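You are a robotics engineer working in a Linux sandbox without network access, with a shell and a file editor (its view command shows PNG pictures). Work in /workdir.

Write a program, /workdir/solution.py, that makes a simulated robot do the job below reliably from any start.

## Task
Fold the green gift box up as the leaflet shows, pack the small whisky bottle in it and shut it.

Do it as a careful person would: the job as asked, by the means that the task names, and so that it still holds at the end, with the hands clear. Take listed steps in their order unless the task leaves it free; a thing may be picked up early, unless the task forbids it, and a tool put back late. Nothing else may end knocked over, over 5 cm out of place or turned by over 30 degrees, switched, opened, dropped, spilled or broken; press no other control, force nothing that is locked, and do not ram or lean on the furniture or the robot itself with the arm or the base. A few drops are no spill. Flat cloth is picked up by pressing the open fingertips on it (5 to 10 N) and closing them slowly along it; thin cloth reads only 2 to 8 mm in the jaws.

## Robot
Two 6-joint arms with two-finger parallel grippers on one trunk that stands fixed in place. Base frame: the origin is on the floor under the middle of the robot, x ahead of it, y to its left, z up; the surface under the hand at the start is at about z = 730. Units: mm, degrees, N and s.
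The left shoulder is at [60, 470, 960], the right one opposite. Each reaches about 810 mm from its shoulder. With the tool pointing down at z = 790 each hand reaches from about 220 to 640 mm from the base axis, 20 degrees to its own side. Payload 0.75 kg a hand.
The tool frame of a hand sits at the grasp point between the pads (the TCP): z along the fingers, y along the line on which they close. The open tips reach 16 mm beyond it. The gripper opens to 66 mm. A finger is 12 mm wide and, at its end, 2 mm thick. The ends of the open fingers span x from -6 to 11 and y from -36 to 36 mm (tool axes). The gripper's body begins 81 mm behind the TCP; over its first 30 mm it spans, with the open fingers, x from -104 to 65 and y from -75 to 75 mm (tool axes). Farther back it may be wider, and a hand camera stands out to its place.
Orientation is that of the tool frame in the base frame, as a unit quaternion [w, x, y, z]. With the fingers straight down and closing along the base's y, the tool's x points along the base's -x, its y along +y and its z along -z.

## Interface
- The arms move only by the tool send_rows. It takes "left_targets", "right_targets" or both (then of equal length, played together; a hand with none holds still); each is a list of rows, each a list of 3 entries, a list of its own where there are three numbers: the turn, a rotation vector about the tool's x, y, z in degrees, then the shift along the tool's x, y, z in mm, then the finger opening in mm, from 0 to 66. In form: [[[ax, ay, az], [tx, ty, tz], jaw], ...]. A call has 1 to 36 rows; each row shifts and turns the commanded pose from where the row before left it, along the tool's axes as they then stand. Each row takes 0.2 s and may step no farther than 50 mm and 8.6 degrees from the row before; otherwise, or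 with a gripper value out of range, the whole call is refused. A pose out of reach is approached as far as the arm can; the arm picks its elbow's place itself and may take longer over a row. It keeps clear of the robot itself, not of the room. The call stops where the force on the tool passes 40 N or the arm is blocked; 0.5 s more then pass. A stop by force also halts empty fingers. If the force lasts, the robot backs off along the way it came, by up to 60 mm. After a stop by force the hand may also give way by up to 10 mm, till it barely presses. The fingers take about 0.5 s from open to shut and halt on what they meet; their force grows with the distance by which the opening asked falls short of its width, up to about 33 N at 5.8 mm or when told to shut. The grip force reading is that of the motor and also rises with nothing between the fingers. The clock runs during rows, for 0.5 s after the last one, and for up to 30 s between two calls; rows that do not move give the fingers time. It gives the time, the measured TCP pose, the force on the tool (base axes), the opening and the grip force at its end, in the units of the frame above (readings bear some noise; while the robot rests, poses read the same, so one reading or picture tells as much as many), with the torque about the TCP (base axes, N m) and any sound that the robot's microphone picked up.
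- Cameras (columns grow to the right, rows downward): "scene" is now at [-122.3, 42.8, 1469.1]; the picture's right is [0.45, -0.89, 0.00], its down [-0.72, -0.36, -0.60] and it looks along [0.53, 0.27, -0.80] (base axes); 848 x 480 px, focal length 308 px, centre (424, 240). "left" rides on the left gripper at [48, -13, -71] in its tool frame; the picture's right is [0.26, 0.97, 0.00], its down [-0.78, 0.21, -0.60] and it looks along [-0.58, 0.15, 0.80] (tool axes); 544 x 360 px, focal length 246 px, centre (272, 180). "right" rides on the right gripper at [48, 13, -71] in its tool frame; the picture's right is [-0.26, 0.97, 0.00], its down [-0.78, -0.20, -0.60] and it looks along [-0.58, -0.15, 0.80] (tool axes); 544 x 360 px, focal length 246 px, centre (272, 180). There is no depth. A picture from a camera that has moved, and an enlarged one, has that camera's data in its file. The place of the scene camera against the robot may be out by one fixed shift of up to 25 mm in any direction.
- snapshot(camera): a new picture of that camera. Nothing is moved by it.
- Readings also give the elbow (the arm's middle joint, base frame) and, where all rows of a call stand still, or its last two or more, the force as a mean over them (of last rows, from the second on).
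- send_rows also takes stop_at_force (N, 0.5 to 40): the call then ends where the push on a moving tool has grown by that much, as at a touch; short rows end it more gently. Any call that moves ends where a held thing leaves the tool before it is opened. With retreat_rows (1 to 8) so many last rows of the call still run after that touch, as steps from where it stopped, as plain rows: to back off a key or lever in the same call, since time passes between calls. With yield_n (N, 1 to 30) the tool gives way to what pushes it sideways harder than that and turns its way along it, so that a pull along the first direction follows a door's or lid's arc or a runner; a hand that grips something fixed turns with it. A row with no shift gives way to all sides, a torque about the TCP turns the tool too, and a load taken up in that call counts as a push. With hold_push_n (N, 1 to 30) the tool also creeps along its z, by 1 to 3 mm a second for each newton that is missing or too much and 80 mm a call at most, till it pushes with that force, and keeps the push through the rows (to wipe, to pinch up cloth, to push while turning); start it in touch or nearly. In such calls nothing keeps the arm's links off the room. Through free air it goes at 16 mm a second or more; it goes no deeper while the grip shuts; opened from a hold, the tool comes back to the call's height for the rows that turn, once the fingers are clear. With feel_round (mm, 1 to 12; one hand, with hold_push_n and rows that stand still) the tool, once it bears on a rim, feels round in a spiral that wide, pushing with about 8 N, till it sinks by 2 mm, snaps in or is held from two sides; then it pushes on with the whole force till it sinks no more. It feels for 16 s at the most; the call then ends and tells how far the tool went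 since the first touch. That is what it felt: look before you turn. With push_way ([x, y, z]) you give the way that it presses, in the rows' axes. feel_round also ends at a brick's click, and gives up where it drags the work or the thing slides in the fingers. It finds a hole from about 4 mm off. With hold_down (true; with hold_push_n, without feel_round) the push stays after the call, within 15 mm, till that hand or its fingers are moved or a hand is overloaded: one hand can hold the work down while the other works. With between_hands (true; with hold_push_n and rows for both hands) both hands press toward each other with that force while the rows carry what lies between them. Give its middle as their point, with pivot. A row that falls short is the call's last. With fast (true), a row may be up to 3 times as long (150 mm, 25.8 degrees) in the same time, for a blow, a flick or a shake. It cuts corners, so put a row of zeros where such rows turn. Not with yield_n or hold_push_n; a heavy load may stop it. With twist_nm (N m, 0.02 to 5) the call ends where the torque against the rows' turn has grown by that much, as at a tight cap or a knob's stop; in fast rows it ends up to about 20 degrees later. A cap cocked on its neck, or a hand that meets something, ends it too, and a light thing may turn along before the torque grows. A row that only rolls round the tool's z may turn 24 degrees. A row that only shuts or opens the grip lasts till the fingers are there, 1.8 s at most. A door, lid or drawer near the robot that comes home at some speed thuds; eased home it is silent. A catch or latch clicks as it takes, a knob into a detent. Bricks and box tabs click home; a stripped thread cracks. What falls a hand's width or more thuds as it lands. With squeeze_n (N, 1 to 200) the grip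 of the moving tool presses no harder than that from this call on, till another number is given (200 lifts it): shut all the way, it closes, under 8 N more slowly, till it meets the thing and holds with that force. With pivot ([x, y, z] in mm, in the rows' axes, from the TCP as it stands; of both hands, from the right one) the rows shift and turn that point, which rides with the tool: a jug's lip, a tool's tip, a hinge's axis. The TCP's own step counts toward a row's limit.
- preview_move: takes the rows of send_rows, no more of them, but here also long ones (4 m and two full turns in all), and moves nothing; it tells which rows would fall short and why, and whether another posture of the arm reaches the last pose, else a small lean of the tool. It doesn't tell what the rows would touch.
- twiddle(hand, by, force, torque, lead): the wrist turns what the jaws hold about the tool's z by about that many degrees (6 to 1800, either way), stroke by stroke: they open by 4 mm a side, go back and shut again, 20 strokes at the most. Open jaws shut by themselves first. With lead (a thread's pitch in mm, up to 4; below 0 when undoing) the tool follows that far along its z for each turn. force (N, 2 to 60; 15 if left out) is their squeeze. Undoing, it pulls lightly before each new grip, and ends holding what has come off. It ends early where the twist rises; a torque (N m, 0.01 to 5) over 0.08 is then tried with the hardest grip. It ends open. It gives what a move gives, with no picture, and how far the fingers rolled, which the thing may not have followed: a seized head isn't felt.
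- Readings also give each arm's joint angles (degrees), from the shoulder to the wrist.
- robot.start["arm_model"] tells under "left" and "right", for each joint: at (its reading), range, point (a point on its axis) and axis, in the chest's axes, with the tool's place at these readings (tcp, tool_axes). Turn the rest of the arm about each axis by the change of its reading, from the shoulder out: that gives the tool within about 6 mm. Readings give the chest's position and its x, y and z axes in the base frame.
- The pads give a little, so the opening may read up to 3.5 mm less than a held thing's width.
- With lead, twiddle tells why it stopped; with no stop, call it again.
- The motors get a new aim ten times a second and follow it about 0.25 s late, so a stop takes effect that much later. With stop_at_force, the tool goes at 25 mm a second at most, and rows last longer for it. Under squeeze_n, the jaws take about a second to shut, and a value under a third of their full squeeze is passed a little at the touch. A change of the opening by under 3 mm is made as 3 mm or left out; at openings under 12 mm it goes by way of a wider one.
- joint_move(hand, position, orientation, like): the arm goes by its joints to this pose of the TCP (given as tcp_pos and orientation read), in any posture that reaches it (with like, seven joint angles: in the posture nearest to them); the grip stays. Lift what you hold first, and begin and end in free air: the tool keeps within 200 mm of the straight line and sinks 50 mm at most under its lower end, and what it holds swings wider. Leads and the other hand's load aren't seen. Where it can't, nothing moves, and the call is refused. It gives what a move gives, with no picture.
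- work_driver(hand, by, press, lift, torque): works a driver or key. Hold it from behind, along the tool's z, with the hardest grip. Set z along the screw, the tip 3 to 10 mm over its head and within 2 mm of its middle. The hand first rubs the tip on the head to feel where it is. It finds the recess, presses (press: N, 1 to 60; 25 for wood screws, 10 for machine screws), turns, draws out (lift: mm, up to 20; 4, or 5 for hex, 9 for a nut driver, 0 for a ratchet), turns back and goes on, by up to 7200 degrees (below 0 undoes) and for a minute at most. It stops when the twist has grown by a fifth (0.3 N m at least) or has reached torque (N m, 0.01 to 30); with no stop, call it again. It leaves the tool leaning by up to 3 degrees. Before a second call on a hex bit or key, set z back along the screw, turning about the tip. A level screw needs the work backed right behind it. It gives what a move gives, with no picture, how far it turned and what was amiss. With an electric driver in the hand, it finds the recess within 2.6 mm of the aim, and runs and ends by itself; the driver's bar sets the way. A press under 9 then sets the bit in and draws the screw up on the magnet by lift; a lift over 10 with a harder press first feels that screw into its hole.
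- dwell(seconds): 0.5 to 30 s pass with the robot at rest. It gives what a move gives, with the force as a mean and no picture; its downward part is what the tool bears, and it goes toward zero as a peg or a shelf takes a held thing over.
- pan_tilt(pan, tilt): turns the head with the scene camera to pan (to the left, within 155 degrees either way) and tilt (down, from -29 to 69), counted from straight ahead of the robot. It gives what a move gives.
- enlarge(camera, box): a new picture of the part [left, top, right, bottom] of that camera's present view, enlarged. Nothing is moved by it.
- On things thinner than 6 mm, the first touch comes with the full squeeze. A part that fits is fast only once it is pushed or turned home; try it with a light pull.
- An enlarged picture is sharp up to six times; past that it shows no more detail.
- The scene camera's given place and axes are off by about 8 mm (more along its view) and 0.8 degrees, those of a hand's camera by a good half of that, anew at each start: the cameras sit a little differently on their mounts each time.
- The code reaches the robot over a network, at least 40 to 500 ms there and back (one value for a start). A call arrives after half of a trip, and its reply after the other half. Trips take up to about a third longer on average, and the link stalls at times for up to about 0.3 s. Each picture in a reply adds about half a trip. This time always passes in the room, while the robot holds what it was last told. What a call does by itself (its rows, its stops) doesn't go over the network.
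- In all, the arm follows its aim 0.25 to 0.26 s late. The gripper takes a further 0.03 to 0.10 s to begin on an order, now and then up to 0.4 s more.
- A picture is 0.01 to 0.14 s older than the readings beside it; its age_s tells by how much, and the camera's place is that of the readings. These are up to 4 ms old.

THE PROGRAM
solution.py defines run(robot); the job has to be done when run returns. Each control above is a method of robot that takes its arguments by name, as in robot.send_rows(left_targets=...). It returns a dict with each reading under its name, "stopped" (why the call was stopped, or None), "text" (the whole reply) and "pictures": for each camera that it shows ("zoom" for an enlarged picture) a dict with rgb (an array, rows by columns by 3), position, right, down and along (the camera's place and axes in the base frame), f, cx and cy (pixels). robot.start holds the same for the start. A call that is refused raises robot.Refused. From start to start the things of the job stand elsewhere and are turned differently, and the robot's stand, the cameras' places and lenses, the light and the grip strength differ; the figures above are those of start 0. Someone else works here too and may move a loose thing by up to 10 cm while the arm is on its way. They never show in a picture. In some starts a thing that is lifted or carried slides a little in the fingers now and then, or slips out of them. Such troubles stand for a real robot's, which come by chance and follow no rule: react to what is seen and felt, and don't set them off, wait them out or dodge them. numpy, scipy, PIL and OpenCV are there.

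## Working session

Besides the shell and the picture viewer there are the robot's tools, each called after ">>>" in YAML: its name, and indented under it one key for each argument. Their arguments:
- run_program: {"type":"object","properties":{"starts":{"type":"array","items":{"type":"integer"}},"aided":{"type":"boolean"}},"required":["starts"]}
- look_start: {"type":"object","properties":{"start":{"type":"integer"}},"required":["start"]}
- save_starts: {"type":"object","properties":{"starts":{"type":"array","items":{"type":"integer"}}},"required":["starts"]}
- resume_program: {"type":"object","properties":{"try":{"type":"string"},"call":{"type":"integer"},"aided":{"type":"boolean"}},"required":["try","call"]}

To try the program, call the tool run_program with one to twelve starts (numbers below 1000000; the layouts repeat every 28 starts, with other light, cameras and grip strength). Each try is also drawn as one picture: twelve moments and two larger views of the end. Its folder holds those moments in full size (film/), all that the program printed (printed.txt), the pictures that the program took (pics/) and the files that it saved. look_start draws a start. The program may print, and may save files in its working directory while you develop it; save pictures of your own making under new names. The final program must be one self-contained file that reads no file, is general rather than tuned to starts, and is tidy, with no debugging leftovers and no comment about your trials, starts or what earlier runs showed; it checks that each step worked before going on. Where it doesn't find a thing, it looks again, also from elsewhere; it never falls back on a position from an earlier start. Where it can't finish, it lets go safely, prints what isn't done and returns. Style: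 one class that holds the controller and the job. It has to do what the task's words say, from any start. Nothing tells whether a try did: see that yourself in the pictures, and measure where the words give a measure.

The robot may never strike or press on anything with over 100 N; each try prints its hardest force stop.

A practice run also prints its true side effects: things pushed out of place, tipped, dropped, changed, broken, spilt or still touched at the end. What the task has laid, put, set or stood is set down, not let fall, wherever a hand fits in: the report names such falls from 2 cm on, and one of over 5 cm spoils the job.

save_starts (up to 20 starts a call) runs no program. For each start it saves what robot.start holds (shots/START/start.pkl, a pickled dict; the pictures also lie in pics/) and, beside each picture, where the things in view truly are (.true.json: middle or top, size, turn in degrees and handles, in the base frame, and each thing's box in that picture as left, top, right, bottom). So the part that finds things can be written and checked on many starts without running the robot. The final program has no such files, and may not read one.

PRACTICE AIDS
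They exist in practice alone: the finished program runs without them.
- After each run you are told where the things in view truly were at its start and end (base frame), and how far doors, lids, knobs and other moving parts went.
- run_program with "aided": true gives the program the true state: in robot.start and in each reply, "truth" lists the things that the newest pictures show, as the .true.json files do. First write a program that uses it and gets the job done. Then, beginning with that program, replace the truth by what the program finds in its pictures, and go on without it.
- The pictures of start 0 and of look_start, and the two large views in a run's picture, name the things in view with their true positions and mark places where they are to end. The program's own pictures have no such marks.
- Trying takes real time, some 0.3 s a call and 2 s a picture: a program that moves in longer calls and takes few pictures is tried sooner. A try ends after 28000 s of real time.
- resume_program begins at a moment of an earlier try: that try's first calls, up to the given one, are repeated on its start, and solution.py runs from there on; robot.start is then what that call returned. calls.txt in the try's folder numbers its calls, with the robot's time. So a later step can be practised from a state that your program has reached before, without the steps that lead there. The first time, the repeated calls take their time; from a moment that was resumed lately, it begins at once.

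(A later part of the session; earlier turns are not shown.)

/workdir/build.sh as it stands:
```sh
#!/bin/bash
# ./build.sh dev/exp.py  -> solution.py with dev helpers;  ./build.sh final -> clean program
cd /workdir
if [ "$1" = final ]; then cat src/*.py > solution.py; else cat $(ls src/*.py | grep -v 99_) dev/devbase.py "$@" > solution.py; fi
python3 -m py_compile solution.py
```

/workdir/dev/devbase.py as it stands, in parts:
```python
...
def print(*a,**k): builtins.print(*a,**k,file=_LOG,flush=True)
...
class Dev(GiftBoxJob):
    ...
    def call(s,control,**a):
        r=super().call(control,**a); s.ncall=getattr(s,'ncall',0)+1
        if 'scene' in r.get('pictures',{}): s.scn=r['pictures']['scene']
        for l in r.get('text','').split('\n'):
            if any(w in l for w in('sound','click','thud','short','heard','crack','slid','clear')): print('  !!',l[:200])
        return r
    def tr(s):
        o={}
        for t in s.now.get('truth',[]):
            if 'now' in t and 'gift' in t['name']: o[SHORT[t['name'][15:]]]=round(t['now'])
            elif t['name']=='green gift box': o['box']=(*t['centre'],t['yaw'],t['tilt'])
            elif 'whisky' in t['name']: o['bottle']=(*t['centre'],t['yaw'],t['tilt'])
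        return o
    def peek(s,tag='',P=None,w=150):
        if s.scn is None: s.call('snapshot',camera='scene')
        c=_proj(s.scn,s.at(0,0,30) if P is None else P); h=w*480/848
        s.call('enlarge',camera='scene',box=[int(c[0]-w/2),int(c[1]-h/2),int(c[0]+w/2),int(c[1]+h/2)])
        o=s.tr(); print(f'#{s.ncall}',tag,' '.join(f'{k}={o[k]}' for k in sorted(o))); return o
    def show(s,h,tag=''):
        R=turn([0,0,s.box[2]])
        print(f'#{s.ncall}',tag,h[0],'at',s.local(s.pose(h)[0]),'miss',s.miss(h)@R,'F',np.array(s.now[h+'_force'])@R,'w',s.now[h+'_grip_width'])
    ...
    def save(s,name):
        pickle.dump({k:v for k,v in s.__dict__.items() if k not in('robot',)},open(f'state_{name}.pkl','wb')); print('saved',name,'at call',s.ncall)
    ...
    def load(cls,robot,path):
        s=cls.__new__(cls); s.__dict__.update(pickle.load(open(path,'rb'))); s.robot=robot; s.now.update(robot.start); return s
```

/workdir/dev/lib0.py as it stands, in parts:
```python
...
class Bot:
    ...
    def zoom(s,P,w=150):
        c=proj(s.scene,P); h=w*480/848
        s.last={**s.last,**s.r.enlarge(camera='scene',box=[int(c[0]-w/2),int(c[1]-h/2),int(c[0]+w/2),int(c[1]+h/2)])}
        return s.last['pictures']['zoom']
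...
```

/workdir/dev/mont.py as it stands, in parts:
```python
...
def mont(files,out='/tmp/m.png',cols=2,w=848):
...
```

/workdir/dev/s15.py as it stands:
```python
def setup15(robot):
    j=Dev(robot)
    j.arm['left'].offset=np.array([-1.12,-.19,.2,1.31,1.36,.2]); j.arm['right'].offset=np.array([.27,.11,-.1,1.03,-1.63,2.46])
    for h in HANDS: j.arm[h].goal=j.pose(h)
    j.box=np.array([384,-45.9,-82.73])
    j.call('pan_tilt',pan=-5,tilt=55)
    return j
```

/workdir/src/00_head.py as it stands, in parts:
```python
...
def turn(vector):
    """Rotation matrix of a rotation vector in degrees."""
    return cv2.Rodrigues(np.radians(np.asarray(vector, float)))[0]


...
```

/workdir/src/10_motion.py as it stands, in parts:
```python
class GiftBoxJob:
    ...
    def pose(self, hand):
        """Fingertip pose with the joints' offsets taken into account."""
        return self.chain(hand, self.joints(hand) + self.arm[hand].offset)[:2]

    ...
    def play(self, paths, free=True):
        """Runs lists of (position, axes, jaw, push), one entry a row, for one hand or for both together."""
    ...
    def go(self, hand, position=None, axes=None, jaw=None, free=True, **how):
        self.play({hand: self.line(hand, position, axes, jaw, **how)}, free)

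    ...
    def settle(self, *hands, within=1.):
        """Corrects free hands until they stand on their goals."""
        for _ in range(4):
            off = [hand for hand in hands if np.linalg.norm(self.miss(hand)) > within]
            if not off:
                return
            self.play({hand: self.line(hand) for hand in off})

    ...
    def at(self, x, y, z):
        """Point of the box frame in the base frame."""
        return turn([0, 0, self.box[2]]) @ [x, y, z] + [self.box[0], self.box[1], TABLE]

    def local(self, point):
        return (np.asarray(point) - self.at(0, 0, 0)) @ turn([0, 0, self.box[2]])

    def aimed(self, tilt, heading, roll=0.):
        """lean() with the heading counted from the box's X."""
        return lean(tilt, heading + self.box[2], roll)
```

>>> run_program:
  starts: [15]
  aided: true

```text
start 15: the program ran to its end; ended at 70 s after 53 calls; force stops 0; side effects: gift box is still touched; picture: runs/008_start15/film.png
truly, at the start (base frame, mm): green gift box middle [382.0, -50.0, 731.0], turned -83.0 degrees; small whisky bottle middle [469.0, 257.0, 796.0], turned 32.0 degrees; green gift box inside top [386.0, -50.0, 732.0], turned -83.0 degrees; green gift box front wall middle [311.0, -58.0, 731.0], turned to 0.0 degrees (shut 90.0, open 0.0); green gift box right front ear middle [324.0, -158.0, 731.0], turned to -0.0 degrees (shut 90.0, open 0.0); green gift box right outer wall middle [394.0, -152.0, 731.0], turned to -0.0 degrees (shut 90.0, open 0.0); green gift box right wall top middle [397.0, -175.0, 731.0], turned to 0.0 degrees (shut 90.0, open 0.0); green gift box left inner wall middle [366.0, 97.0, 731.0], turned to 0.0 degrees (shut 90.0, open 0.0); green gift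 box right inner wall middle [399.0, -197.0, 731.0], turned to 0.0 degrees (shut 90.0, open 0.0); green gift box back wall middle [454.0, -42.0, 731.0], turned to -0.0 degrees (shut 90.0, open 0.0); green gift box left wall top middle [368.0, 74.0, 731.0], turned to 0.0 degrees (shut 90.0, open 0.0); green gift box left front ear middle [301.0, 41.0, 731.0], turned to -0.0 degrees (shut 90.0, open 0.0); green gift box right back ear middle [464.0, -142.0, 731.0], turned to 0.0 degrees (shut 90.0, open 0.0); green gift box left outer wall middle [371.0, 51.0, 731.0], turned to -0.0 degrees (shut 90.0, open 0.0); end post middle [496.0, 405.0, 753.0], turned 90.0 degrees; green gift box left back ear middle [441.0, 57.0, 731.0], turned to 0.0 degrees (shut 90.0, open 0.0)
truly, at the end (base frame, mm): green gift box middle [383.0, -52.0, 731.0], turned -84.0 degrees; small whisky bottle middle [469.0, 257.0, 796.0], turned 32.0 degrees; green gift box inside top [387.0, -52.0, 732.0], turned -84.0 degrees; green gift box right inner wall middle [400.0, -199.0, 732.0], turned to 1.3 degrees (shut 90.0, open 0.0); green gift box left outer wall middle [372.0, 49.0, 731.0], turned to 0.0 degrees (shut 90.0, open 0.0); green gift box right wall top middle [397.0, -177.0, 731.0], turned to 1.3 degrees (shut 90.0, open 0.0); green gift box right outer wall middle [395.0, -154.0, 731.0], turned to 0.2 degrees (shut 90.0, open 0.0); green gift box front wall middle [312.0, -60.0, 731.0], turned to 0.0 degrees (shut 90.0, open 0.0); green gift box left wall top middle [370.0, 72.0, 731.0], turned to -0.0 degrees (shut 90.0, open 0.0); green gift box back wall middle [455.0, -44.0, 731.0], turned to 0.0 degrees (shut 90.0, open 0.0); green gift box right front ear middle [325.0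, -160.0, 731.0], turned to 0.0 degrees (shut 90.0, open 0.0); green gift box left front ear middle [302.0, 39.0, 731.0], turned to 0.0 degrees (shut 90.0, open 0.0); green gift box left back ear middle [442.0, 55.0, 731.0], turned to 0.0 degrees (shut 90.0, open 0.0); green gift box left inner wall middle [367.0, 95.0, 731.0], turned to -0.0 degrees (shut 90.0, open 0.0); green gift box right back ear middle [465.0, -144.0, 731.0], turned to 0.0 degrees (shut 90.0, open 0.0); green gift box lid middle [525.0, -37.0, 731.0], turned to -0.0 degrees (shut 90.0, open 0.0)
truly, parts that move: green gift box front wall turns from 90 (shut) to 0 (open) degrees: 0 at the start, 0 to 0 on the way, 0 at the end; green gift box right front ear turns from 90 (shut) to 0 (open) degrees: -0 at the start, -0 to -0 on the way, 0 at the end; green gift box right outer wall turns from 90 (shut) to 0 (open) degrees: -0 at the start, -0 to 1.4 on the way, 0.2 at the end; green gift box right wall top turns from 90 (shut) to 0 (open) degrees: 0 at the start, 0 to 1.3 on the way, 1.3 at the end; green gift box left inner wall turns from 90 (shut) to 0 (open) degrees: 0 at the start, 0 to 0 on the way, -0 at the end; green gift box right inner wall turns from 90 (shut) to 0 (open) degrees: 0 at the start, 0 to 1.3 on the way, 1.3 at the end; green gift box back wall turns from 90 (shut) to 0 (open) degrees: -0 at the start, -0 to -0 on the way, 0 at the end; green gift box left wall top turns from 90 (shut) to 0 (open) degrees: 0 at the start, 0 to 0 on the way, -0 at the end
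```

```bash
cd /workdir; cat > ll <<'E'
#!/bin/bash
cat $(ls -d /workdir/runs/* | tail -1)/log.txt | tr -s ' ' | cut -c1-${1:-200}
E
chmod +x ll; ./ll
```

```text
#2 l at [-31.9 1.4 117.4] miss [-1.9 1.4 -2.6] F [-5.7 -3.4 2.2] w 40.0
#3 l at [-30.6 1.4 15.3] miss [-0.6 1.4 0.3] F [-5.4 -2.7 3.9] w 40.0
#7 l at [-31.5 -0.6 14.6] miss [-1.5 -0.6 -0.4] F [-1.3 -0.1 -3.7] w 40.0
#8 hold l at [-30. -0.7 5.9] miss [ 0. -0.7 0.9] F [-8.9 -4.2 13.3] w 40.0
#10 held B=0 F=0 bottle=(469.0, 257.0, 796.0, 32.0, 0) box=(383.0, -52.0, 731.0, -84.0, 0) ebL=0 ebR=0 efL=0 efR=0 iL=0 lid=0 oL=0 oR=0 tL=0 tR=0 wL=0
#12 r at [177.8 -19.7 11.6] miss [-0.3 0.3 0.9] F [-0. 0.6 2.2] w 0.0
#15 A r at [177.9 -19.5 10.7] miss [-0.2 0.5 0.1] F [-2.1 3.7 -3.9] w 0.0
#16 down r at [176.9 -21.4 -0.1] miss [ 0.8 -1.4 -0.7] F [ 3.6 -5.5 6.3] w 0.0
low edge [178.8 -21.4 -0.7]
#17 x172 r at [176.9 -21.3 -0.1] miss [ 6.8 -1.3 -0.7] F [ 8.2 -9.4 12.3] w 0.0
#18 x168 r at [176.9 -21.1 -0.2] miss [10.8 -1.1 -0.8] F [ 12.2 -12.7 15.9] w 0.0
#19 x165 r at [176. -20.5 -0.1] miss [12.9 -0.5 -0.7] F [ 11.8 -10.9 13.8] w 0.0
#20 x162 r at [173.1 -19. -0.1] miss [13. 1. -0.8] F [11.5 -9.2 11.5] w 0.0
#21 pushed B=0 F=0 bottle=(469.0, 257.0, 796.0, 32.0, 0) box=(383.0, -52.0, 731.0, -84.0, 0) ebL=0 ebR=0 efL=0 efR=0 iL=0 iR=0 lid=0 oL=0 oR=0 tL=0 tR=0
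#22 161,4 r at [157.8 -21. 5.5] miss [-1.3 -1. 0.9] F [ 0.4 -0.3 -3.5] w 0.0
#23 B=0 F=0 bottle=(469.0, 257.0, 796.0, 32.0, 0) box=(383.0, -52.0, 731.0, -84.0, 0) ebL=0 ebR=0 efL=0 efR=0 iL=0 iR=0 lid=0 oL=0 oR=0 tL=0 tR=0
#24 160,8 r at [157. -19.8 9.6] miss [-1.1 0.2 0.9] F [ 0.7 0.8 -3.2] w 0.0
#25 B=0 F=0 bottle=(469.0, 257.0, 796.0, 32.0, 0) box=(383.0, -52.0, 731.0, -84.0, 0) ebL=0 ebR=0 efL=0 efR=0 iL=0 iR=0 lid=0 oL=0 oR=0 tL=0 tR=0
#26 158,14 r at [155.2 -20. 15.1] miss [-0.9 0. 0.5] F [ 1.2 -0.4 -3.3] w 0.0
#27 B=0 F=0 bottle=(469.0, 257.0, 796.0, 32.0, 0) box=(383.0, -52.0, 731.0, -84.0, 0) ebL=0 ebR=0 efL=0 efR=0 iL=0 iR=0 lid=0 oL=0 oR=0 tL=0 tR=0
#28 155,22 r at [153.6 -20. 22. ] miss [ 0.5 0. -0.6] F [ 0.9 -0. -4.2] w 0.0
#29 B=0 F=0 bottle=(469.0, 257.0, 796.0, 32.0, 0) box=(383.0, -52.0, 731.0, -84.0, 0) ebL=0 ebR=0 efL=0 efR=0 iL=0 iR=0 lid=0 oL=0 oR=0 tL=0 tR=0
#32 released B=0 F=0 bottle=(469.0, 257.0, 796.0, 32.0, 0) box=(383.0, -52.0, 731.0, -84.0, 0) ebL=0 ebR=0 efL=0 efR=0 iL=0 iR=0 lid=0 oL=0 oR=0 tL=0 tR=0
#34 r at [148.7 -20. 23.3] miss [ 0.5 -0. -1.5] F [-0.5 0.7 3. ] w 65.9
#36 B r at [148.5 -19.6 24.8] miss [0.2 0.4 0. ] F [-1. 4.5 -3.8] w 65.9
#37 down r at [146.4 -21.2 14.6] miss [ 0.2 -1.2 -0.2] F [ 4.6 -5.8 6.1] w 65.9
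low edge [178.2 -21.2 -0.2]
#38 x172 r at [146.4 -20.9 14.5] miss [ 6.2 -0.9 -0.3] F [ 8.5 -10.7 10.7] w 65.9
#39 x168 r at [146.4 -20.3 14.5] miss [10.1 -0.3 -0.3] F [10. -9.5 12.7] w 65.9
#40 x165 r at [144.6 -19.4 14.3] miss [11.3 0.6 -0.5] F [10. -9.5 11.5] w 65.9
#41 x162 r at [142.3 -17.8 14.5] miss [12.1 2.2 -0.3] F [10.3 -8.8 11.1] w 65.9
#42 pushed B=0 F=0 bottle=(469.0, 257.0, 796.0, 32.0, 0) box=(383.0, -52.0, 731.0, -84.0, 0) ebL=0 ebR=0 efL=0 efR=0 iL=0 iR=0 lid=0 oL=0 oR=0 tL=0 tR=0
#43 161,4 r at [140. -16.6 17.1] miss [10.7 3.4 -1.7] F [ 5.8 -0.6 -3.6] w 65.9
#44 B=0 F=0 bottle=(469.0, 257.0, 796.0, 32.0, 0) box=(383.0, -52.0, 731.0, -84.0, 0) ebL=0 ebR=0 efL=0 efR=0 iL=0 iR=1 lid=0 oL=0 oR=1 tL=0 tR=1
#45 160,8 r at [127.3 -21.2 22.9] miss [-0.9 -1.2 0.1] F [ 2.1 -0.6 -4. ] w 65.9
#46 B=0 F=0 bottle=(469.0, 257.0, 796.0, 32.0, 0) box=(383.0, -52.0, 731.0, -84.0, 0) ebL=0 ebR=0 efL=0 efR=0 iL=0 iR=1 lid=0 oL=0 oR=0 tL=0 tR=1
#47 158,14 r at [126. -18.9 30.3] miss [-0.2 1.1 1.5] F [-0.4 1.4 -3.7] w 65.9
#48 B=0 F=0 bottle=(469.0, 257.0, 796.0, 32.0, 0) box=(383.0, -52.0, 731.0, -84.0, 0) ebL=0 ebR=0 efL=0 efR=0 iL=0 iR=1 lid=0 oL=0 oR=0 tL=0 tR=1
#49 155,22 r at [123. -20.4 37.2] miss [-0.2 -0.4 0.4] F [ 0.4 -0.5 -5.1] w 65.9
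#50 B=0 F=0 bottle=(469.0, 257.0, 796.0, 32.0, 0) box=(383.0, -52.0, 731.0, -84.0, 0) ebL=0 ebR=0 efL=0 efR=0 iL=0 iR=1 lid=0 oL=0 oR=0 tL=0 tR=1
#53 released B=0 F=0 bottle=(469.0, 257.0, 796.0, 32.0, 0) box=(383.0, -52.0, 731.0, -84.0, 0) ebL=0 ebR=0 efL=0 efR=0 iL=0 iR=1 lid=0 oL=0 oR=0 tL=0 tR=1
```

```bash
cd /workdir; cat > dev/e5.py <<'E'
def run(robot):
    j=setup15(robot); at=j.at; L,R='left','right'
    j.go(L,at(-55,0,120),j.aimed(35,0,0),jaw=50)
    j.go(L,at(-55,0,15)); j.settle(L)
    j.go(L,at(-55,0,5.5),push=[0,0,-10],speed=4); j.show(L,'hold')
    o=j.peek('held'); j.box+=np.array([o['box'][0]-382,o['box'][1]+50,o['box'][3]+83])*.8
    Rb=turn([0,0,j.box[2]])
    for tilt,f in((5,2),(15,2),(5,4),(15,1),(25,2),(0,1)):
        jaw=30; ax=j.aimed(tilt,90,90); yy=ax[:,1]*np.sign(ax[:,1]@Rb[:,1]); off=yy*(jaw/2)   # pad edge -> tip centre
        lift=2*np.sin(np.radians(tilt))
        P=lambda y,z: at(50,y,z+lift)+off
        j.go(R,P(-95,40),ax,jaw=jaw); j.go(R,P(-95,6)); j.settle(R)
        j.go(R,P(-95,0),push=[0,0,-2],speed=3); print('== tilt',tilt,'f',f,'pad edge',j.local(j.pose(R)[0]-off))
        j.go(R,P(-92.4,0),push=Rb@[0,f+1.5,-1],speed=1.5); print('  pushed',j.local(j.pose(R)[0]-off))
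        path=[(P(-51-41.4*np.cos(a),41.4*np.sin(a)),ax,jaw,Rb@[0,f*np.cos(a),-f*np.sin(a)*0]) for a in np.radians([3,7,11,15,19])]
        j.play({R:path},False); print('  lifted',j.local(j.pose(R)[0]-off)); a=j.peek().get('F')
        j.go(R,P(-105,14),speed=5,free=False); j.peek('released')
        j.go(R,P(-105,40)); j.go(R,P(-82,40)); j.go(R,P(-82,2),push=[0,0,-4],speed=8); j.go(R,P(-82,40)); j.peek('flattened')
E
./build.sh dev/s15.py dev/e5.py
```

```text
(no output)
```

>>> run_program:
  starts: [15]
  aided: true

```text
start 15: the program crashed; ended at 96 s after 68 calls; force stops 0; side effects: gift box is still touched; picture: runs/009_start15/film.png
truly, at the start (base frame, mm): green gift box middle [382.0, -50.0, 731.0], turned -83.0 degrees; small whisky bottle middle [469.0, 257.0, 796.0], turned 32.0 degrees; green gift box inside top [386.0, -50.0, 732.0], turned -83.0 degrees; green gift box front wall middle [311.0, -58.0, 731.0], turned to 0.0 degrees (shut 90.0, open 0.0); green gift box right front ear middle [324.0, -158.0, 731.0], turned to -0.0 degrees (shut 90.0, open 0.0); green gift box right outer wall middle [394.0, -152.0, 731.0], turned to -0.0 degrees (shut 90.0, open 0.0); green gift box right wall top middle [397.0, -175.0, 731.0], turned to 0.0 degrees (shut 90.0, open 0.0); green gift box left inner wall middle [366.0, 97.0, 731.0], turned to 0.0 degrees (shut 90.0, open 0.0); green gift box right inner wall middle [399.0, -197.0, 731.0], turned to 0.0 degrees (shut 90.0, open 0.0); green gift box back wall middle [454.0, -42.0, 731.0], turned to -0.0 degrees (shut 90.0, open 0.0); green gift box left wall top middle [368.0, 74.0, 731.0], turned to 0.0 degrees (shut 90.0, open 0.0); green gift box left front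 ear middle [301.0, 41.0, 731.0], turned to -0.0 degrees (shut 90.0, open 0.0); green gift box right back ear middle [464.0, -142.0, 731.0], turned to 0.0 degrees (shut 90.0, open 0.0); green gift box left outer wall middle [371.0, 51.0, 731.0], turned to -0.0 degrees (shut 90.0, open 0.0); end post middle [496.0, 405.0, 753.0], turned 90.0 degrees; green gift box left back ear middle [441.0, 57.0, 731.0], turned to 0.0 degrees (shut 90.0, open 0.0)
truly, at the end (base frame, mm): green gift box middle [388.0, -51.0, 731.0], turned -81.0 degrees; small whisky bottle middle [469.0, 257.0, 796.0], turned 32.0 degrees; green gift box inside top [392.0, -51.0, 732.0], turned -81.0 degrees; green gift box left outer wall middle [372.0, 49.0, 731.0], turned to 0.0 degrees (shut 90.0, open 0.0); green gift box left wall top middle [368.0, 72.0, 731.0], turned to -0.0 degrees (shut 90.0, open 0.0); green gift box front wall middle [318.0, -63.0, 731.0], turned to 0.0 degrees (shut 90.0, open 0.0); green gift box left back ear middle [442.0, 59.0, 731.0], turned to 0.0 degrees (shut 90.0, open 0.0); green gift box left front ear middle [303.0, 36.0, 731.0], turned to 0.0 degrees (shut 90.0, open 0.0); green gift box right front ear middle [335.0, -161.0, 731.0], turned to 0.0 degrees (shut 90.0, open 0.0); green gift box left inner wall middle [365.0, 95.0, 731.0], turned to -0.0 degrees (shut 90.0, open 0.0); green gift box back wall middle [459.0, -40.0, 731.0], turned to -0.0 degrees (shut 90.0, open 0.0); green gift box right outer wall middle [405.0, -152.0, 731.0], turned to 0.0 degrees (shut 90.0, open 0.0); green gift box right wall top middle [408.0, -175.0, 731.0], turned to -0.0 degrees (shut 90.0, open 0.0); green gift box right inner wall middle [412.0, -197.0, 731.0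], turned to -0.0 degrees (shut 90.0, open 0.0); green gift box left lid wing middle [518.0, 58.0, 731.0], turned to 0.0 degrees (shut 90.0, open 0.0); green gift box lid middle [529.0, -28.0, 731.0], turned to -0.0 degrees (shut 90.0, open 0.0)
truly, parts that move: green gift box front wall turns from 90 (shut) to 0 (open) degrees: 0 at the start, 0 to 1.3 on the way, 0 at the end; green gift box right front ear turns from 90 (shut) to 0 (open) degrees: -0 at the start, -0 to -0 on the way, 0 at the end; green gift box right outer wall turns from 90 (shut) to 0 (open) degrees: -0 at the start, -0 to -0 on the way, 0 at the end; green gift box right wall top turns from 90 (shut) to 0 (open) degrees: 0 at the start, 0 to 0 on the way, -0 at the end; green gift box left inner wall turns from 90 (shut) to 0 (open) degrees: 0 at the start, 0 to 0 on the way, -0 at the end; green gift box right inner wall turns from 90 (shut) to 0 (open) degrees: 0 at the start, 0 to 0 on the way, -0 at the end; green gift box back wall turns from 90 (shut) to 0 (open) degrees: -0 at the start, -0 to -0 on the way, -0 at the end; green gift box left wall top turns from 90 (shut) to 0 (open) degrees: 0 at the start, 0 to 0 on the way, -0 at the end
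Traceback (most recent call last):
  File "solution.py", line 296, in run
    j.go(R,P(-95,40),ax,jaw=jaw); j.go(R,P(-95,6)); j.settle(R)
    ~~~~^^^^^^^^^^^^^^^^^^^^^^^^
  File "solution.py", line 212, in go
    self.play({hand: self.line(hand, position, axes, jaw, **how)}, free)
    ~~~~~~~~~^^^^^^^^^^^^^^^^^^^^^^^^^^^^^^^^^^^^^^^^^^^^^^^^^^^^^^^^^^^
  File "solution.py", line 169, in play
    rows[hand] += self.row(hand, *path[k])
                  ~~~~~~~~^^^^^^^^^^^^^^^^
  File "solution.py", line 143, in row
    raise Failed(f"the {hand} hand cannot reach {np.round(position)}")
<run_path>.Failed: the right hand cannot reach [ 311. -105.  777.]
```

```bash
cd /workdir; sed -i "s/for k in sorted(o)))/for k in sorted(o) if o[k]!=0 and (k!='bottle' or getattr(s,'showb',0))))/" dev/devbase.py; ./ll | sed 's/bottle=([^)]*)//; s/ [a-zA-Z]*=0//g'
```

```text
#7 hold l at [-56.9 1. 5.8] miss [-1.9 1. 0.3] F [-8.9 -4.4 16.8] w 49.9
#9 held  box=(383.0, -51.0, 731.0, -84.0, 0)
== tilt 5 f 2 pad edge [ 51.1 -95.2 0.2]
 pushed [ 49.3 -90.9 0.3]
 lifted [ 50.2 -83.9 14.7]
#16 F=1  box=(384.0, -51.0, 731.0, -83.0, 0)
#18 released F=1  box=(384.0, -52.0, 731.0, -83.0, 0)
#23 flattened  box=(384.0, -52.0, 731.0, -83.0, 0)
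== tilt 15 f 2 pad edge [ 49.9 -95.9 0.6]
 pushed [ 51.4 -90.1 0.7]
 lifted [ 50.1 -84.8 16.1]
#33  box=(386.0, -52.0, 731.0, -82.0, 0)
#35 released  box=(386.0, -52.0, 731.0, -82.0, 0)
#40 flattened  box=(386.0, -52.0, 731.0, -82.0, 0)
== tilt 5 f 4 pad edge [ 51.1 -95.7 0.2]
 pushed [ 52.7 -85.6 0.5]
 lifted [ 52.4 -79.3 15.4]
#46 F=1  box=(388.0, -51.0, 731.0, -81.0, 0)
#48 released F=1  box=(388.0, -51.0, 731.0, -81.0, 0)
#53 flattened  box=(388.0, -51.0, 731.0, -81.0, 0)
== tilt 15 f 1 pad edge [ 51.6 -95.3 0.7]
 pushed [ 50.6 -91.2 0.6]
 lifted [ 51.2 -86.7 14.3]
#61  box=(388.0, -51.0, 731.0, -81.0, 0)
#63 released  box=(388.0, -51.0, 731.0, -81.0, 0)
#68 flattened  box=(388.0, -51.0, 731.0, -81.0, 0)
```

```bash
cd /workdir; sed -i "s/=round(t\['now'\])/=round(t['now'],1 if abs(t['now'])<10 else None)/" dev/devbase.py; cat > dev/e6.py <<'E'
def run(robot):
    j=setup15(robot); at=j.at; L,R='left','right'
    j.go(L,at(-30,0,120),j.aimed(35,0,0),jaw=60)
    j.go(L,at(-30,0,15)); j.settle(L)
    j.go(L,at(-30,0,5.5),push=[0,0,-12],speed=4); j.show(L,'hold')
    o=j.peek('held'); j.box+=np.array([o['box'][0]-382,o['box'][1]+50,o['box'][3]+83])*.8
    Rb=turn([0,0,j.box[2]])
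    for tilt,f in((25,1.5),(25,1.5),(45,1.5)):
        jaw=50; ax=j.aimed(tilt,180,90); yy=ax[:,1]*np.sign(-ax[:,1]@Rb[:,0]); off=yy*(jaw/2)
        lift=2*np.sin(np.radians(tilt))
        P=lambda x,z: at(x,-22,z+lift)+off
        E=lambda: j.local(j.pose(R)[0]-off)
        j.go(R,P(171,50),ax,jaw=jaw); j.go(R,P(171,6)); j.settle(R)
        j.go(R,P(171,0),push=[0,0,-1.5],speed=3); print('== tilt',tilt,'f',f,'pad edge',E())
        j.go(R,P(167,0),push=Rb@[-f-1,0,-.5],speed=1.5); j.peek(str(E()),at(150,0,0))
        for z in(1,2,3,4.5,6,8):
            j.go(R,P(167,z),push=Rb@[-f,0,0],speed=1.5); j.peek(str(E()),at(150,0,0))
            if z in (2,4.5): j.call('enlarge',camera='right',box=[100,90,400,290])
        j.go(R,P(180,10),speed=5,free=False); j.peek('released',at(150,0,0))
E
./build.sh dev/s15.py dev/e6.py
```

```text
(no output)
```

>>> run_program:
  starts: [15]
  aided: true

```text
start 15: the program ran to its end; ended at 86 s after 82 calls; force stops 0; side effects: gift box is still touched; picture: runs/010_start15/film.png
truly, at the start (base frame, mm): green gift box middle [382.0, -50.0, 731.0], turned -83.0 degrees; small whisky bottle middle [469.0, 257.0, 796.0], turned 32.0 degrees; green gift box inside top [386.0, -50.0, 732.0], turned -83.0 degrees; green gift box front wall middle [311.0, -58.0, 731.0], turned to 0.0 degrees (shut 90.0, open 0.0); green gift box right front ear middle [324.0, -158.0, 731.0], turned to -0.0 degrees (shut 90.0, open 0.0); green gift box right outer wall middle [394.0, -152.0, 731.0], turned to -0.0 degrees (shut 90.0, open 0.0); green gift box right wall top middle [397.0, -175.0, 731.0], turned to 0.0 degrees (shut 90.0, open 0.0); green gift box left inner wall middle [366.0, 97.0, 731.0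], turned to 0.0 degrees (shut 90.0, open 0.0); green gift box right inner wall middle [399.0, -197.0, 731.0], turned to 0.0 degrees (shut 90.0, open 0.0); green gift box back wall middle [454.0, -42.0, 731.0], turned to -0.0 degrees (shut 90.0, open 0.0); green gift box left wall top middle [368.0, 74.0, 731.0], turned to 0.0 degrees (shut 90.0, open 0.0); green gift box left front ear middle [301.0, 41.0, 731.0], turned to -0.0 degrees (shut 90.0, open 0.0); green gift box right back ear middle [464.0, -142.0, 731.0], turned to 0.0 degrees (shut 90.0, open 0.0); green gift box left outer wall middle [371.0, 51.0, 731.0], turned to -0.0 degrees (shut 90.0, open 0.0); end post middle [496.0, 405.0, 753.0], turned 90.0 degrees; green gift box left back ear middle [441.0, 57.0, 731.0], turned to 0.0 degrees (shut 90.0, open 0.0)
truly, at the end (base frame, mm): green gift box middle [383.0, -51.0, 731.0], turned -84.0 degrees; small whisky bottle middle [469.0, 257.0, 796.0], turned 32.0 degrees; green gift box inside top [387.0, -51.0, 732.0], turned -84.0 degrees; green gift box right inner wall middle [399.0, -198.0, 731.0], turned to 0.2 degrees (shut 90.0, open 0.0); green gift box left outer wall middle [372.0, 50.0, 731.0], turned to 0.0 degrees (shut 90.0, open 0.0); green gift box right wall top middle [397.0, -176.0, 731.0], turned to 0.3 degrees (shut 90.0, open 0.0); green gift box left wall top middle [369.0, 73.0, 731.0], turned to -0.0 degrees (shut 90.0, open 0.0); green gift box right outer wall middle [394.0, -153.0, 731.0], turned to -0.0 degrees (shut 90.0, open 0.0); green gift box front wall middle [312.0, -59.0, 731.0], turned to 0.0 degrees (shut 90.0, open 0.0); green gift box back wall middle [455.0, -44.0, 731.0], turned to 0.0 degrees (shut 90.0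, open 0.0); green gift box left front ear middle [302.0, 40.0, 731.0], turned to 0.0 degrees (shut 90.0, open 0.0); green gift box left back ear middle [442.0, 56.0, 731.0], turned to 0.0 degrees (shut 90.0, open 0.0); green gift box right front ear middle [324.0, -158.0, 731.0], turned to 0.0 degrees (shut 90.0, open 0.0); green gift box left inner wall middle [367.0, 96.0, 731.0], turned to -0.0 degrees (shut 90.0, open 0.0); green gift box right back ear middle [464.0, -143.0, 731.0], turned to 0.0 degrees (shut 90.0, open 0.0); green gift box lid middle [525.0, -36.0, 731.0], turned to 0.0 degrees (shut 90.0, open 0.0)
truly, parts that move: green gift box front wall turns from 90 (shut) to 0 (open) degrees: 0 at the start, 0 to 0 on the way, 0 at the end; green gift box right front ear turns from 90 (shut) to 0 (open) degrees: -0 at the start, -0 to -0 on the way, 0 at the end; green gift box right outer wall turns from 90 (shut) to 0 (open) degrees: -0 at the start, -0 to 1.1 on the way, -0 at the end; green gift box right wall top turns from 90 (shut) to 0 (open) degrees: 0 at the start, 0 to 0.3 on the way, 0.3 at the end; green gift box left inner wall turns from 90 (shut) to 0 (open) degrees: 0 at the start, 0 to 0 on the way, -0 at the end; green gift box right inner wall turns from 90 (shut) to 0 (open) degrees: 0 at the start, 0 to 0.2 on the way, 0.2 at the end; green gift box back wall turns from 90 (shut) to 0 (open) degrees: -0 at the start, -0 to -0 on the way, 0 at the end; green gift box left wall top turns from 90 (shut) to 0 (open) degrees: 0 at the start, 0 to 0 on the way, -0 at the end
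```

```bash
cd /workdir; ./ll; python3 - <<'E'
import glob,json,sys
sys.path.insert(0,'dev'); from mont import mont
d=sorted(glob.glob('runs/*'))[-1]
fs=[f[:-5]+'.png' for f in sorted(glob.glob(d+'/pics/*zoom.json')) if json.load(open(f))['position'][2]<1200]
mont(fs,cols=3,w=520)
E
```

```text
#8 hold l at [-32.9 -0.5 5.8] miss [-2.9 -0.5 0.3] F [-9. -4.9 18.6] w 60.2
#10 held box=(383.0, -51.0, 731.0, -84.0, 0)
== tilt 25 f 1.5 pad edge [171. -22. 0.6]
#16 [168.1 -20.1 0.9] box=(383.0, -51.0, 731.0, -84.0, 0)
#18 [163.8 -21.4 3.7] box=(383.0, -51.0, 731.0, -84.0, 0)
#20 [162. -21.9 5. ] box=(383.0, -51.0, 731.0, -84.0, 0)
#23 [162.2 -23.4 5.8] box=(383.0, -51.0, 731.0, -84.0, 0)
#25 [161.8 -23. 7.3] box=(383.0, -51.0, 731.0, -84.0, 0)
#28 [162. -23.1 8.5] box=(383.0, -51.0, 731.0, -84.0, 0)
#30 [161.8 -23.2 11.4] box=(383.0, -51.0, 731.0, -84.0, 0)
#32 released box=(383.0, -51.0, 731.0, -84.0, 0)
== tilt 25 f 1.5 pad edge [172. -20.7 0.7]
#41 [168.2 -22.1 0.6] box=(383.0, -51.0, 731.0, -84.0, 0)
#43 [168. -22.2 1.2] box=(383.0, -51.0, 731.0, -84.0, 0) oR=0.5
#45 [168. -22.3 1.9] box=(383.0, -51.0, 731.0, -84.0, 0) oR=1.1
#48 [168. -22.6 2.9] box=(383.0, -51.0, 731.0, -84.0, 0) iR=0.2 oR=1.0 tR=0.3
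#50 [164.8 -25.1 4.7] box=(383.0, -51.0, 731.0, -84.0, 0) iR=0.2 oR=0.8 tR=0.3
#53 [164.2 -24.1 7.8] box=(383.0, -51.0, 731.0, -84.0, 0) iR=0.2 oR=0.8 tR=0.3
#55 [164.2 -23.9 9. ] box=(383.0, -51.0, 731.0, -84.0, 0) iR=0.2 oR=0.8 tR=0.3
#57 released box=(383.0, -51.0, 731.0, -84.0, 0) iR=0.2 oR=0.8 tR=0.3
== tilt 45 f 1.5 pad edge [171.5 -23.2 1. ]
#66 [169. -21. 1.5] box=(383.0, -51.0, 731.0, -84.0, 0) iR=0.2 oR=0.7 tR=0.3
#68 [167.6 -19.2 3.5] box=(383.0, -51.0, 731.0, -84.0, 0) iR=0.2 tR=0.3
#70 [163.3 -23. 4.4] box=(383.0, -51.0, 731.0, -84.0, 0) iR=0.2 tR=0.3
#73 [163.3 -23.3 5.9] box=(383.0, -51.0, 731.0, -84.0, 0) iR=0.2 tR=0.3
#75 [163. -22.7 7.1] box=(383.0, -51.0, 731.0, -84.0, 0) iR=0.2 tR=0.3
#78 [162.9 -23.1 7.7] box=(383.0, -51.0, 731.0, -84.0, 0) iR=0.2 tR=0.3
#80 [162.5 -22.6 10.6] box=(383.0, -51.0, 731.0, -84.0, 0) iR=0.2 tR=0.3
#82 released box=(383.0, -51.0, 731.0, -84.0, 0) iR=0.2 tR=0.3
```

View /tmp/m.png

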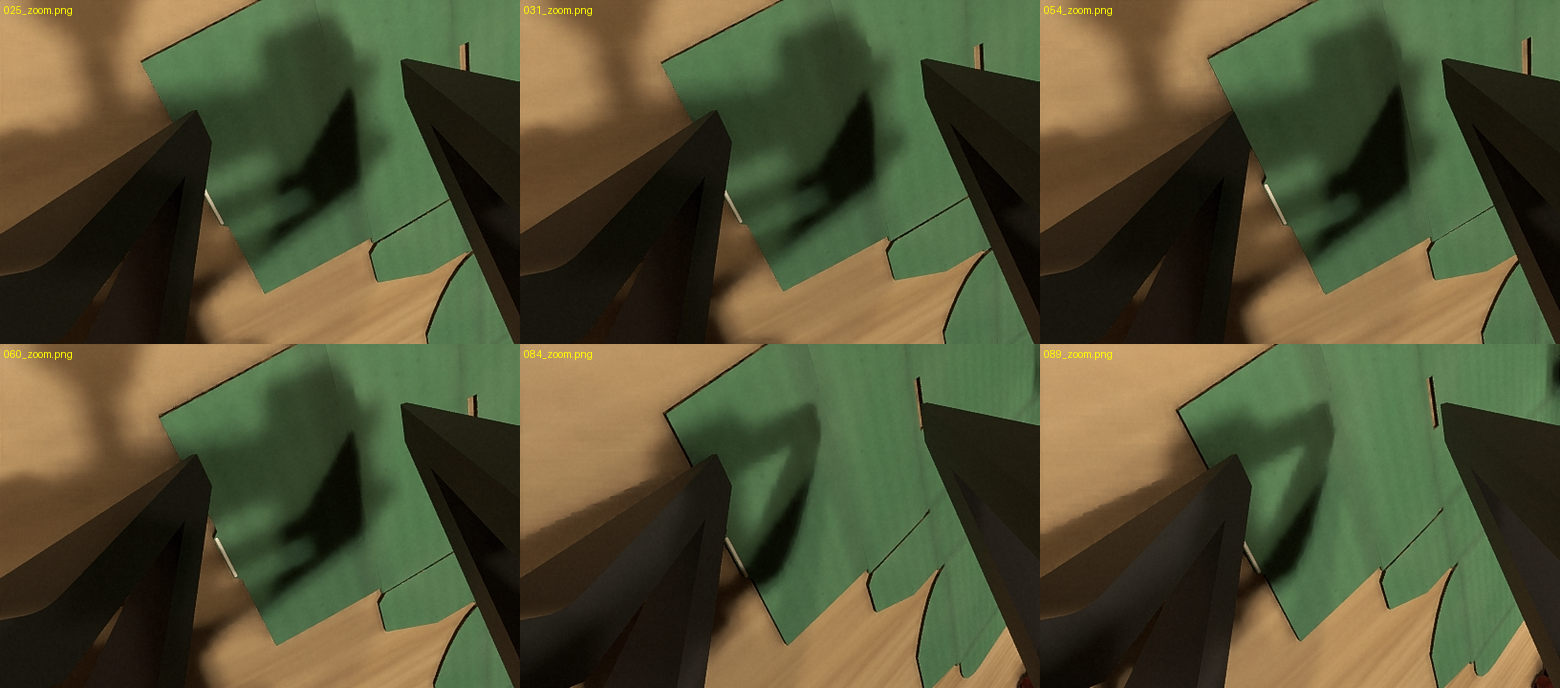

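```bash
cd /workdir; cat > dev/e7.py <<'E'
def run(robot):
    j=setup15(robot); at=j.at; L,R='left','right'
    j.go(L,at(-30,0,120),j.aimed(35,0,0),jaw=60)
    j.go(L,at(-30,0,15)); j.settle(L)
    j.go(L,at(-30,0,5.5),push=[0,0,-14],speed=4); j.show(L,'hold')
    o=j.peek('held'); j.box+=np.array([o['box'][0]-382,o['box'][1]+50,o['box'][3]+83])*.8
    Rb=turn([0,0,j.box[2]]); tilt=20
    jaw=50; ax=j.aimed(tilt,180,90); yy=ax[:,1]*np.sign(-ax[:,1]@Rb[:,0]); off=yy*(jaw/2)
    lift=1.6*np.sin(np.radians(tilt))
    P=lambda x,z: at(x,-22,z+lift)+off
    E=lambda: j.local(j.pose(R)[0]-off)
    j.go(R,P(171,50),ax,jaw=jaw)
    for f in(1.5,2,3,3):
        j.go(R,P(172,6)); j.settle(R)
        j.go(R,P(171,0),push=[0,0,-1.5],speed=3); print('== f',f,'pad edge',E())
        j.go(R,P(167,0),push=Rb@[-f-1,0,-1.2],speed=1.5); j.peek(str(E()),at(150,0,0))
        for z,dn in((0,.6),(0,0),(.7,0),(1.4,0),(2.1,0),(2.8,0),(3.5,0),(4.5,0),(6,0),(8,0),(11,0),(15,0)):
            j.go(R,P(167,z),push=Rb@[-f,0,-dn],speed=1.5); o=j.peek(str(E()),at(150,0,0))
            H=np.radians(o['oR']*86+o['tR']*44+o['iR']*39)
            if E()[2]-H>.9 and z>0: break
        if H>9: break
        j.go(R,P(172,E()[2]),speed=5,free=False); j.peek('released',at(150,0,0))
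    j.save('a')
E
./build.sh dev/s15.py dev/e7.py
```

```text
(no output)
```

>>> run_program:
  starts: [15]
  aided: true

```text
start 15: the program ran to its end; ended at 67 s after 64 calls; force stops 0; side effects: gift box is still touched; gift box right inner is still touched; picture: runs/011_start15/film.png
truly, at the start (base frame, mm): green gift box middle [382.0, -50.0, 731.0], turned -83.0 degrees; small whisky bottle middle [469.0, 257.0, 796.0], turned 32.0 degrees; green gift box inside top [386.0, -50.0, 732.0], turned -83.0 degrees; green gift box front wall middle [311.0, -58.0, 731.0], turned to 0.0 degrees (shut 90.0, open 0.0); green gift box right front ear middle [324.0, -158.0, 731.0], turned to -0.0 degrees (shut 90.0, open 0.0); green gift box right outer wall middle [394.0, -152.0, 731.0], turned to -0.0 degrees (shut 90.0, open 0.0); green gift box right wall top middle [397.0, -175.0, 731.0], turned to 0.0 degrees (shut 90.0, open 0.0); green gift box left inner wall middle [366.0, 97.0, 731.0], turned to 0.0 degrees (shut 90.0, open 0.0); green gift box right inner wall middle [399.0, -197.0, 731.0], turned to 0.0 degrees (shut 90.0, open 0.0); green gift box back wall middle [454.0, -42.0, 731.0], turned to -0.0 degrees (shut 90.0, open 0.0); green gift box left wall top middle [368.0, 74.0, 731.0], turned to 0.0 degrees (shut 90.0, open 0.0); green gift box left front ear middle [301.0, 41.0, 731.0], turned to -0.0 degrees (shut 90.0, open 0.0); green gift box right back ear middle [464.0, -142.0, 731.0], turned to 0.0 degrees (shut 90.0, open 0.0); green gift box left outer wall middle [371.0, 51.0, 731.0], turned to -0.0 degrees (shut 90.0, open 0.0); end post middle [496.0, 405.0, 753.0], turned 90.0 degrees; green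 gift box left back ear middle [441.0, 57.0, 731.0], turned to 0.0 degrees (shut 90.0, open 0.0)
truly, at the end (base frame, mm): green gift box middle [383.0, -51.0, 731.0], turned -84.0 degrees; small whisky bottle middle [469.0, 257.0, 796.0], turned 32.0 degrees; green gift box inside top [387.0, -50.0, 732.0], turned -84.0 degrees; green gift box right inner wall middle [399.0, -196.0, 743.0], turned to 4.7 degrees (shut 90.0, open 0.0); green gift box right wall top middle [397.0, -175.0, 736.0], turned to 5.2 degrees (shut 90.0, open 0.0); green gift box left outer wall middle [371.0, 51.0, 731.0], turned to 0.0 degrees (shut 90.0, open 0.0); green gift box right outer wall middle [394.0, -152.0, 733.0], turned to 6.6 degrees (shut 90.0, open 0.0); green gift box right front ear middle [324.0, -158.0, 731.0], turned to 0.0 degrees (shut 90.0, open 0.0); green gift box left wall top middle [369.0, 74.0, 731.0], turned to -0.0 degrees (shut 90.0, open 0.0); green gift box front wall middle [312.0, -59.0, 731.0], turned to 0.0 degrees (shut 90.0, open 0.0); green gift box back wall middle [454.0, -43.0, 731.0], turned to 0.0 degrees (shut 90.0, open 0.0); green gift box left front ear middle [302.0, 41.0, 731.0], turned to 0.0 degrees (shut 90.0, open 0.0); green gift box left back ear middle [442.0, 57.0, 731.0], turned to 0.0 degrees (shut 90.0, open 0.0); green gift box left inner wall middle [366.0, 96.0, 731.0], turned to -0.0 degrees (shut 90.0, open 0.0); green gift box right back ear middle [464.0, -142.0, 731.0], turned to 0.0 degrees (shut 90.0, open 0.0); green gift box lid middle [525.0, -35.0, 731.0], turned to -0.0 degrees (shut 90.0, open 0.0)
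truly, parts that move: green gift box front wall turns from 90 (shut) to 0 (open) degrees: 0 at the start, 0 to 0 on the way, 0 at the end; green gift box right front ear turns from 90 (shut) to 0 (open) degrees: -0 at the start, -0 to -0 on the way, 0 at the end; green gift box right outer wall turns from 90 (shut) to 0 (open) degrees: -0 at the start, -0 to 6.6 on the way, 6.6 at the end; green gift box right wall top turns from 90 (shut) to 0 (open) degrees: 0 at the start, 0 to 5.2 on the way, 5.2 at the end; green gift box left inner wall turns from 90 (shut) to 0 (open) degrees: 0 at the start, 0 to 0 on the way, -0 at the end; green gift box right inner wall turns from 90 (shut) to 0 (open) degrees: 0 at the start, 0 to 4.7 on the way, 4.7 at the end; green gift box back wall turns from 90 (shut) to 0 (open) degrees: -0 at the start, -0 to -0 on the way, 0 at the end; green gift box left wall top turns from 90 (shut) to 0 (open) degrees: 0 at the start, 0 to 0 on the way, -0 at the end
```

```bash
cd /workdir; ./ll | sed 's/box=(383.0, -51.0, 731.0, -84.0, 0)//'
```

```text
#8 hold l at [-32.8 -0.5 5.8] miss [-2.8 -0.5 0.3] F [-8.1 -4.1 19.6] w 60.2
#10 held box=(382.0, -50.0, 731.0, -84.0, 0)
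== f 1.5 pad edge [171.2 -23.3 0.5]
#17 [168.4 -22.1 0.6] 
#19 [168.3 -22. 0.6] 
#21 [168.3 -22. 0.6] 
#23 [168.1 -21.9 1. ]  oR=0.4
#25 [168.1 -21.9 1.2]  oR=0.4
#27 [168.3 -22. 2.3]  oR=1.2
#29 [168.1 -21.7 3. ]  iR=0.2 oR=1.4 tR=0.3
#31 [168.1 -21.7 3. ]  iR=0.2 oR=1.4 tR=0.3
#33 [167.9 -21.8 4.7]  iR=0.9 oR=0.5 tR=1.1
#35 released  iR=0.9 oR=0.5 tR=1.1
== f 2 pad edge [171.7 -23.5 0.5]
#40 [168.5 -22. 0.5]  iR=0.9 oR=0.5 tR=1.1
#42 [168.2 -21.9 0.5]  iR=0.9 oR=0.5 tR=1.1
#44 [168.2 -21.9 0.5]  iR=0.9 oR=0.5 tR=1.1
#46 [168.1 -22. 0.4]  iR=0.9 oR=0.6 tR=1.1
#48 [167.8 -22.1 0.5]  iR=0.9 oR=0.8 tR=1.1
#50 [167.8 -22.1 0.5]  iR=0.9 oR=0.8 tR=1.1
#52 [167.6 -22.1 1.7]  iR=0.9 oR=1.5 tR=1.1
#54 [167.6 -22.1 1.8]  iR=0.9 oR=1.5 tR=1.1
#56 [167.4 -22. 3.6]  iR=1.1 oR=2.4 tR=1.4
#58 [167.5 -21.9 6.1]  iR=2.0 oR=3.0 tR=2.3
#60 [167.3 -21.9 8.6]  iR=3.3 oR=3.4 tR=3.7
#62 [167.2 -21.8 11.5]  iR=3.9 oR=4.6 tR=4.4
#64 [166.5 -22.2 15.6]  iR=4.7 oR=6.6 tR=5.2
saved a at call 64
```

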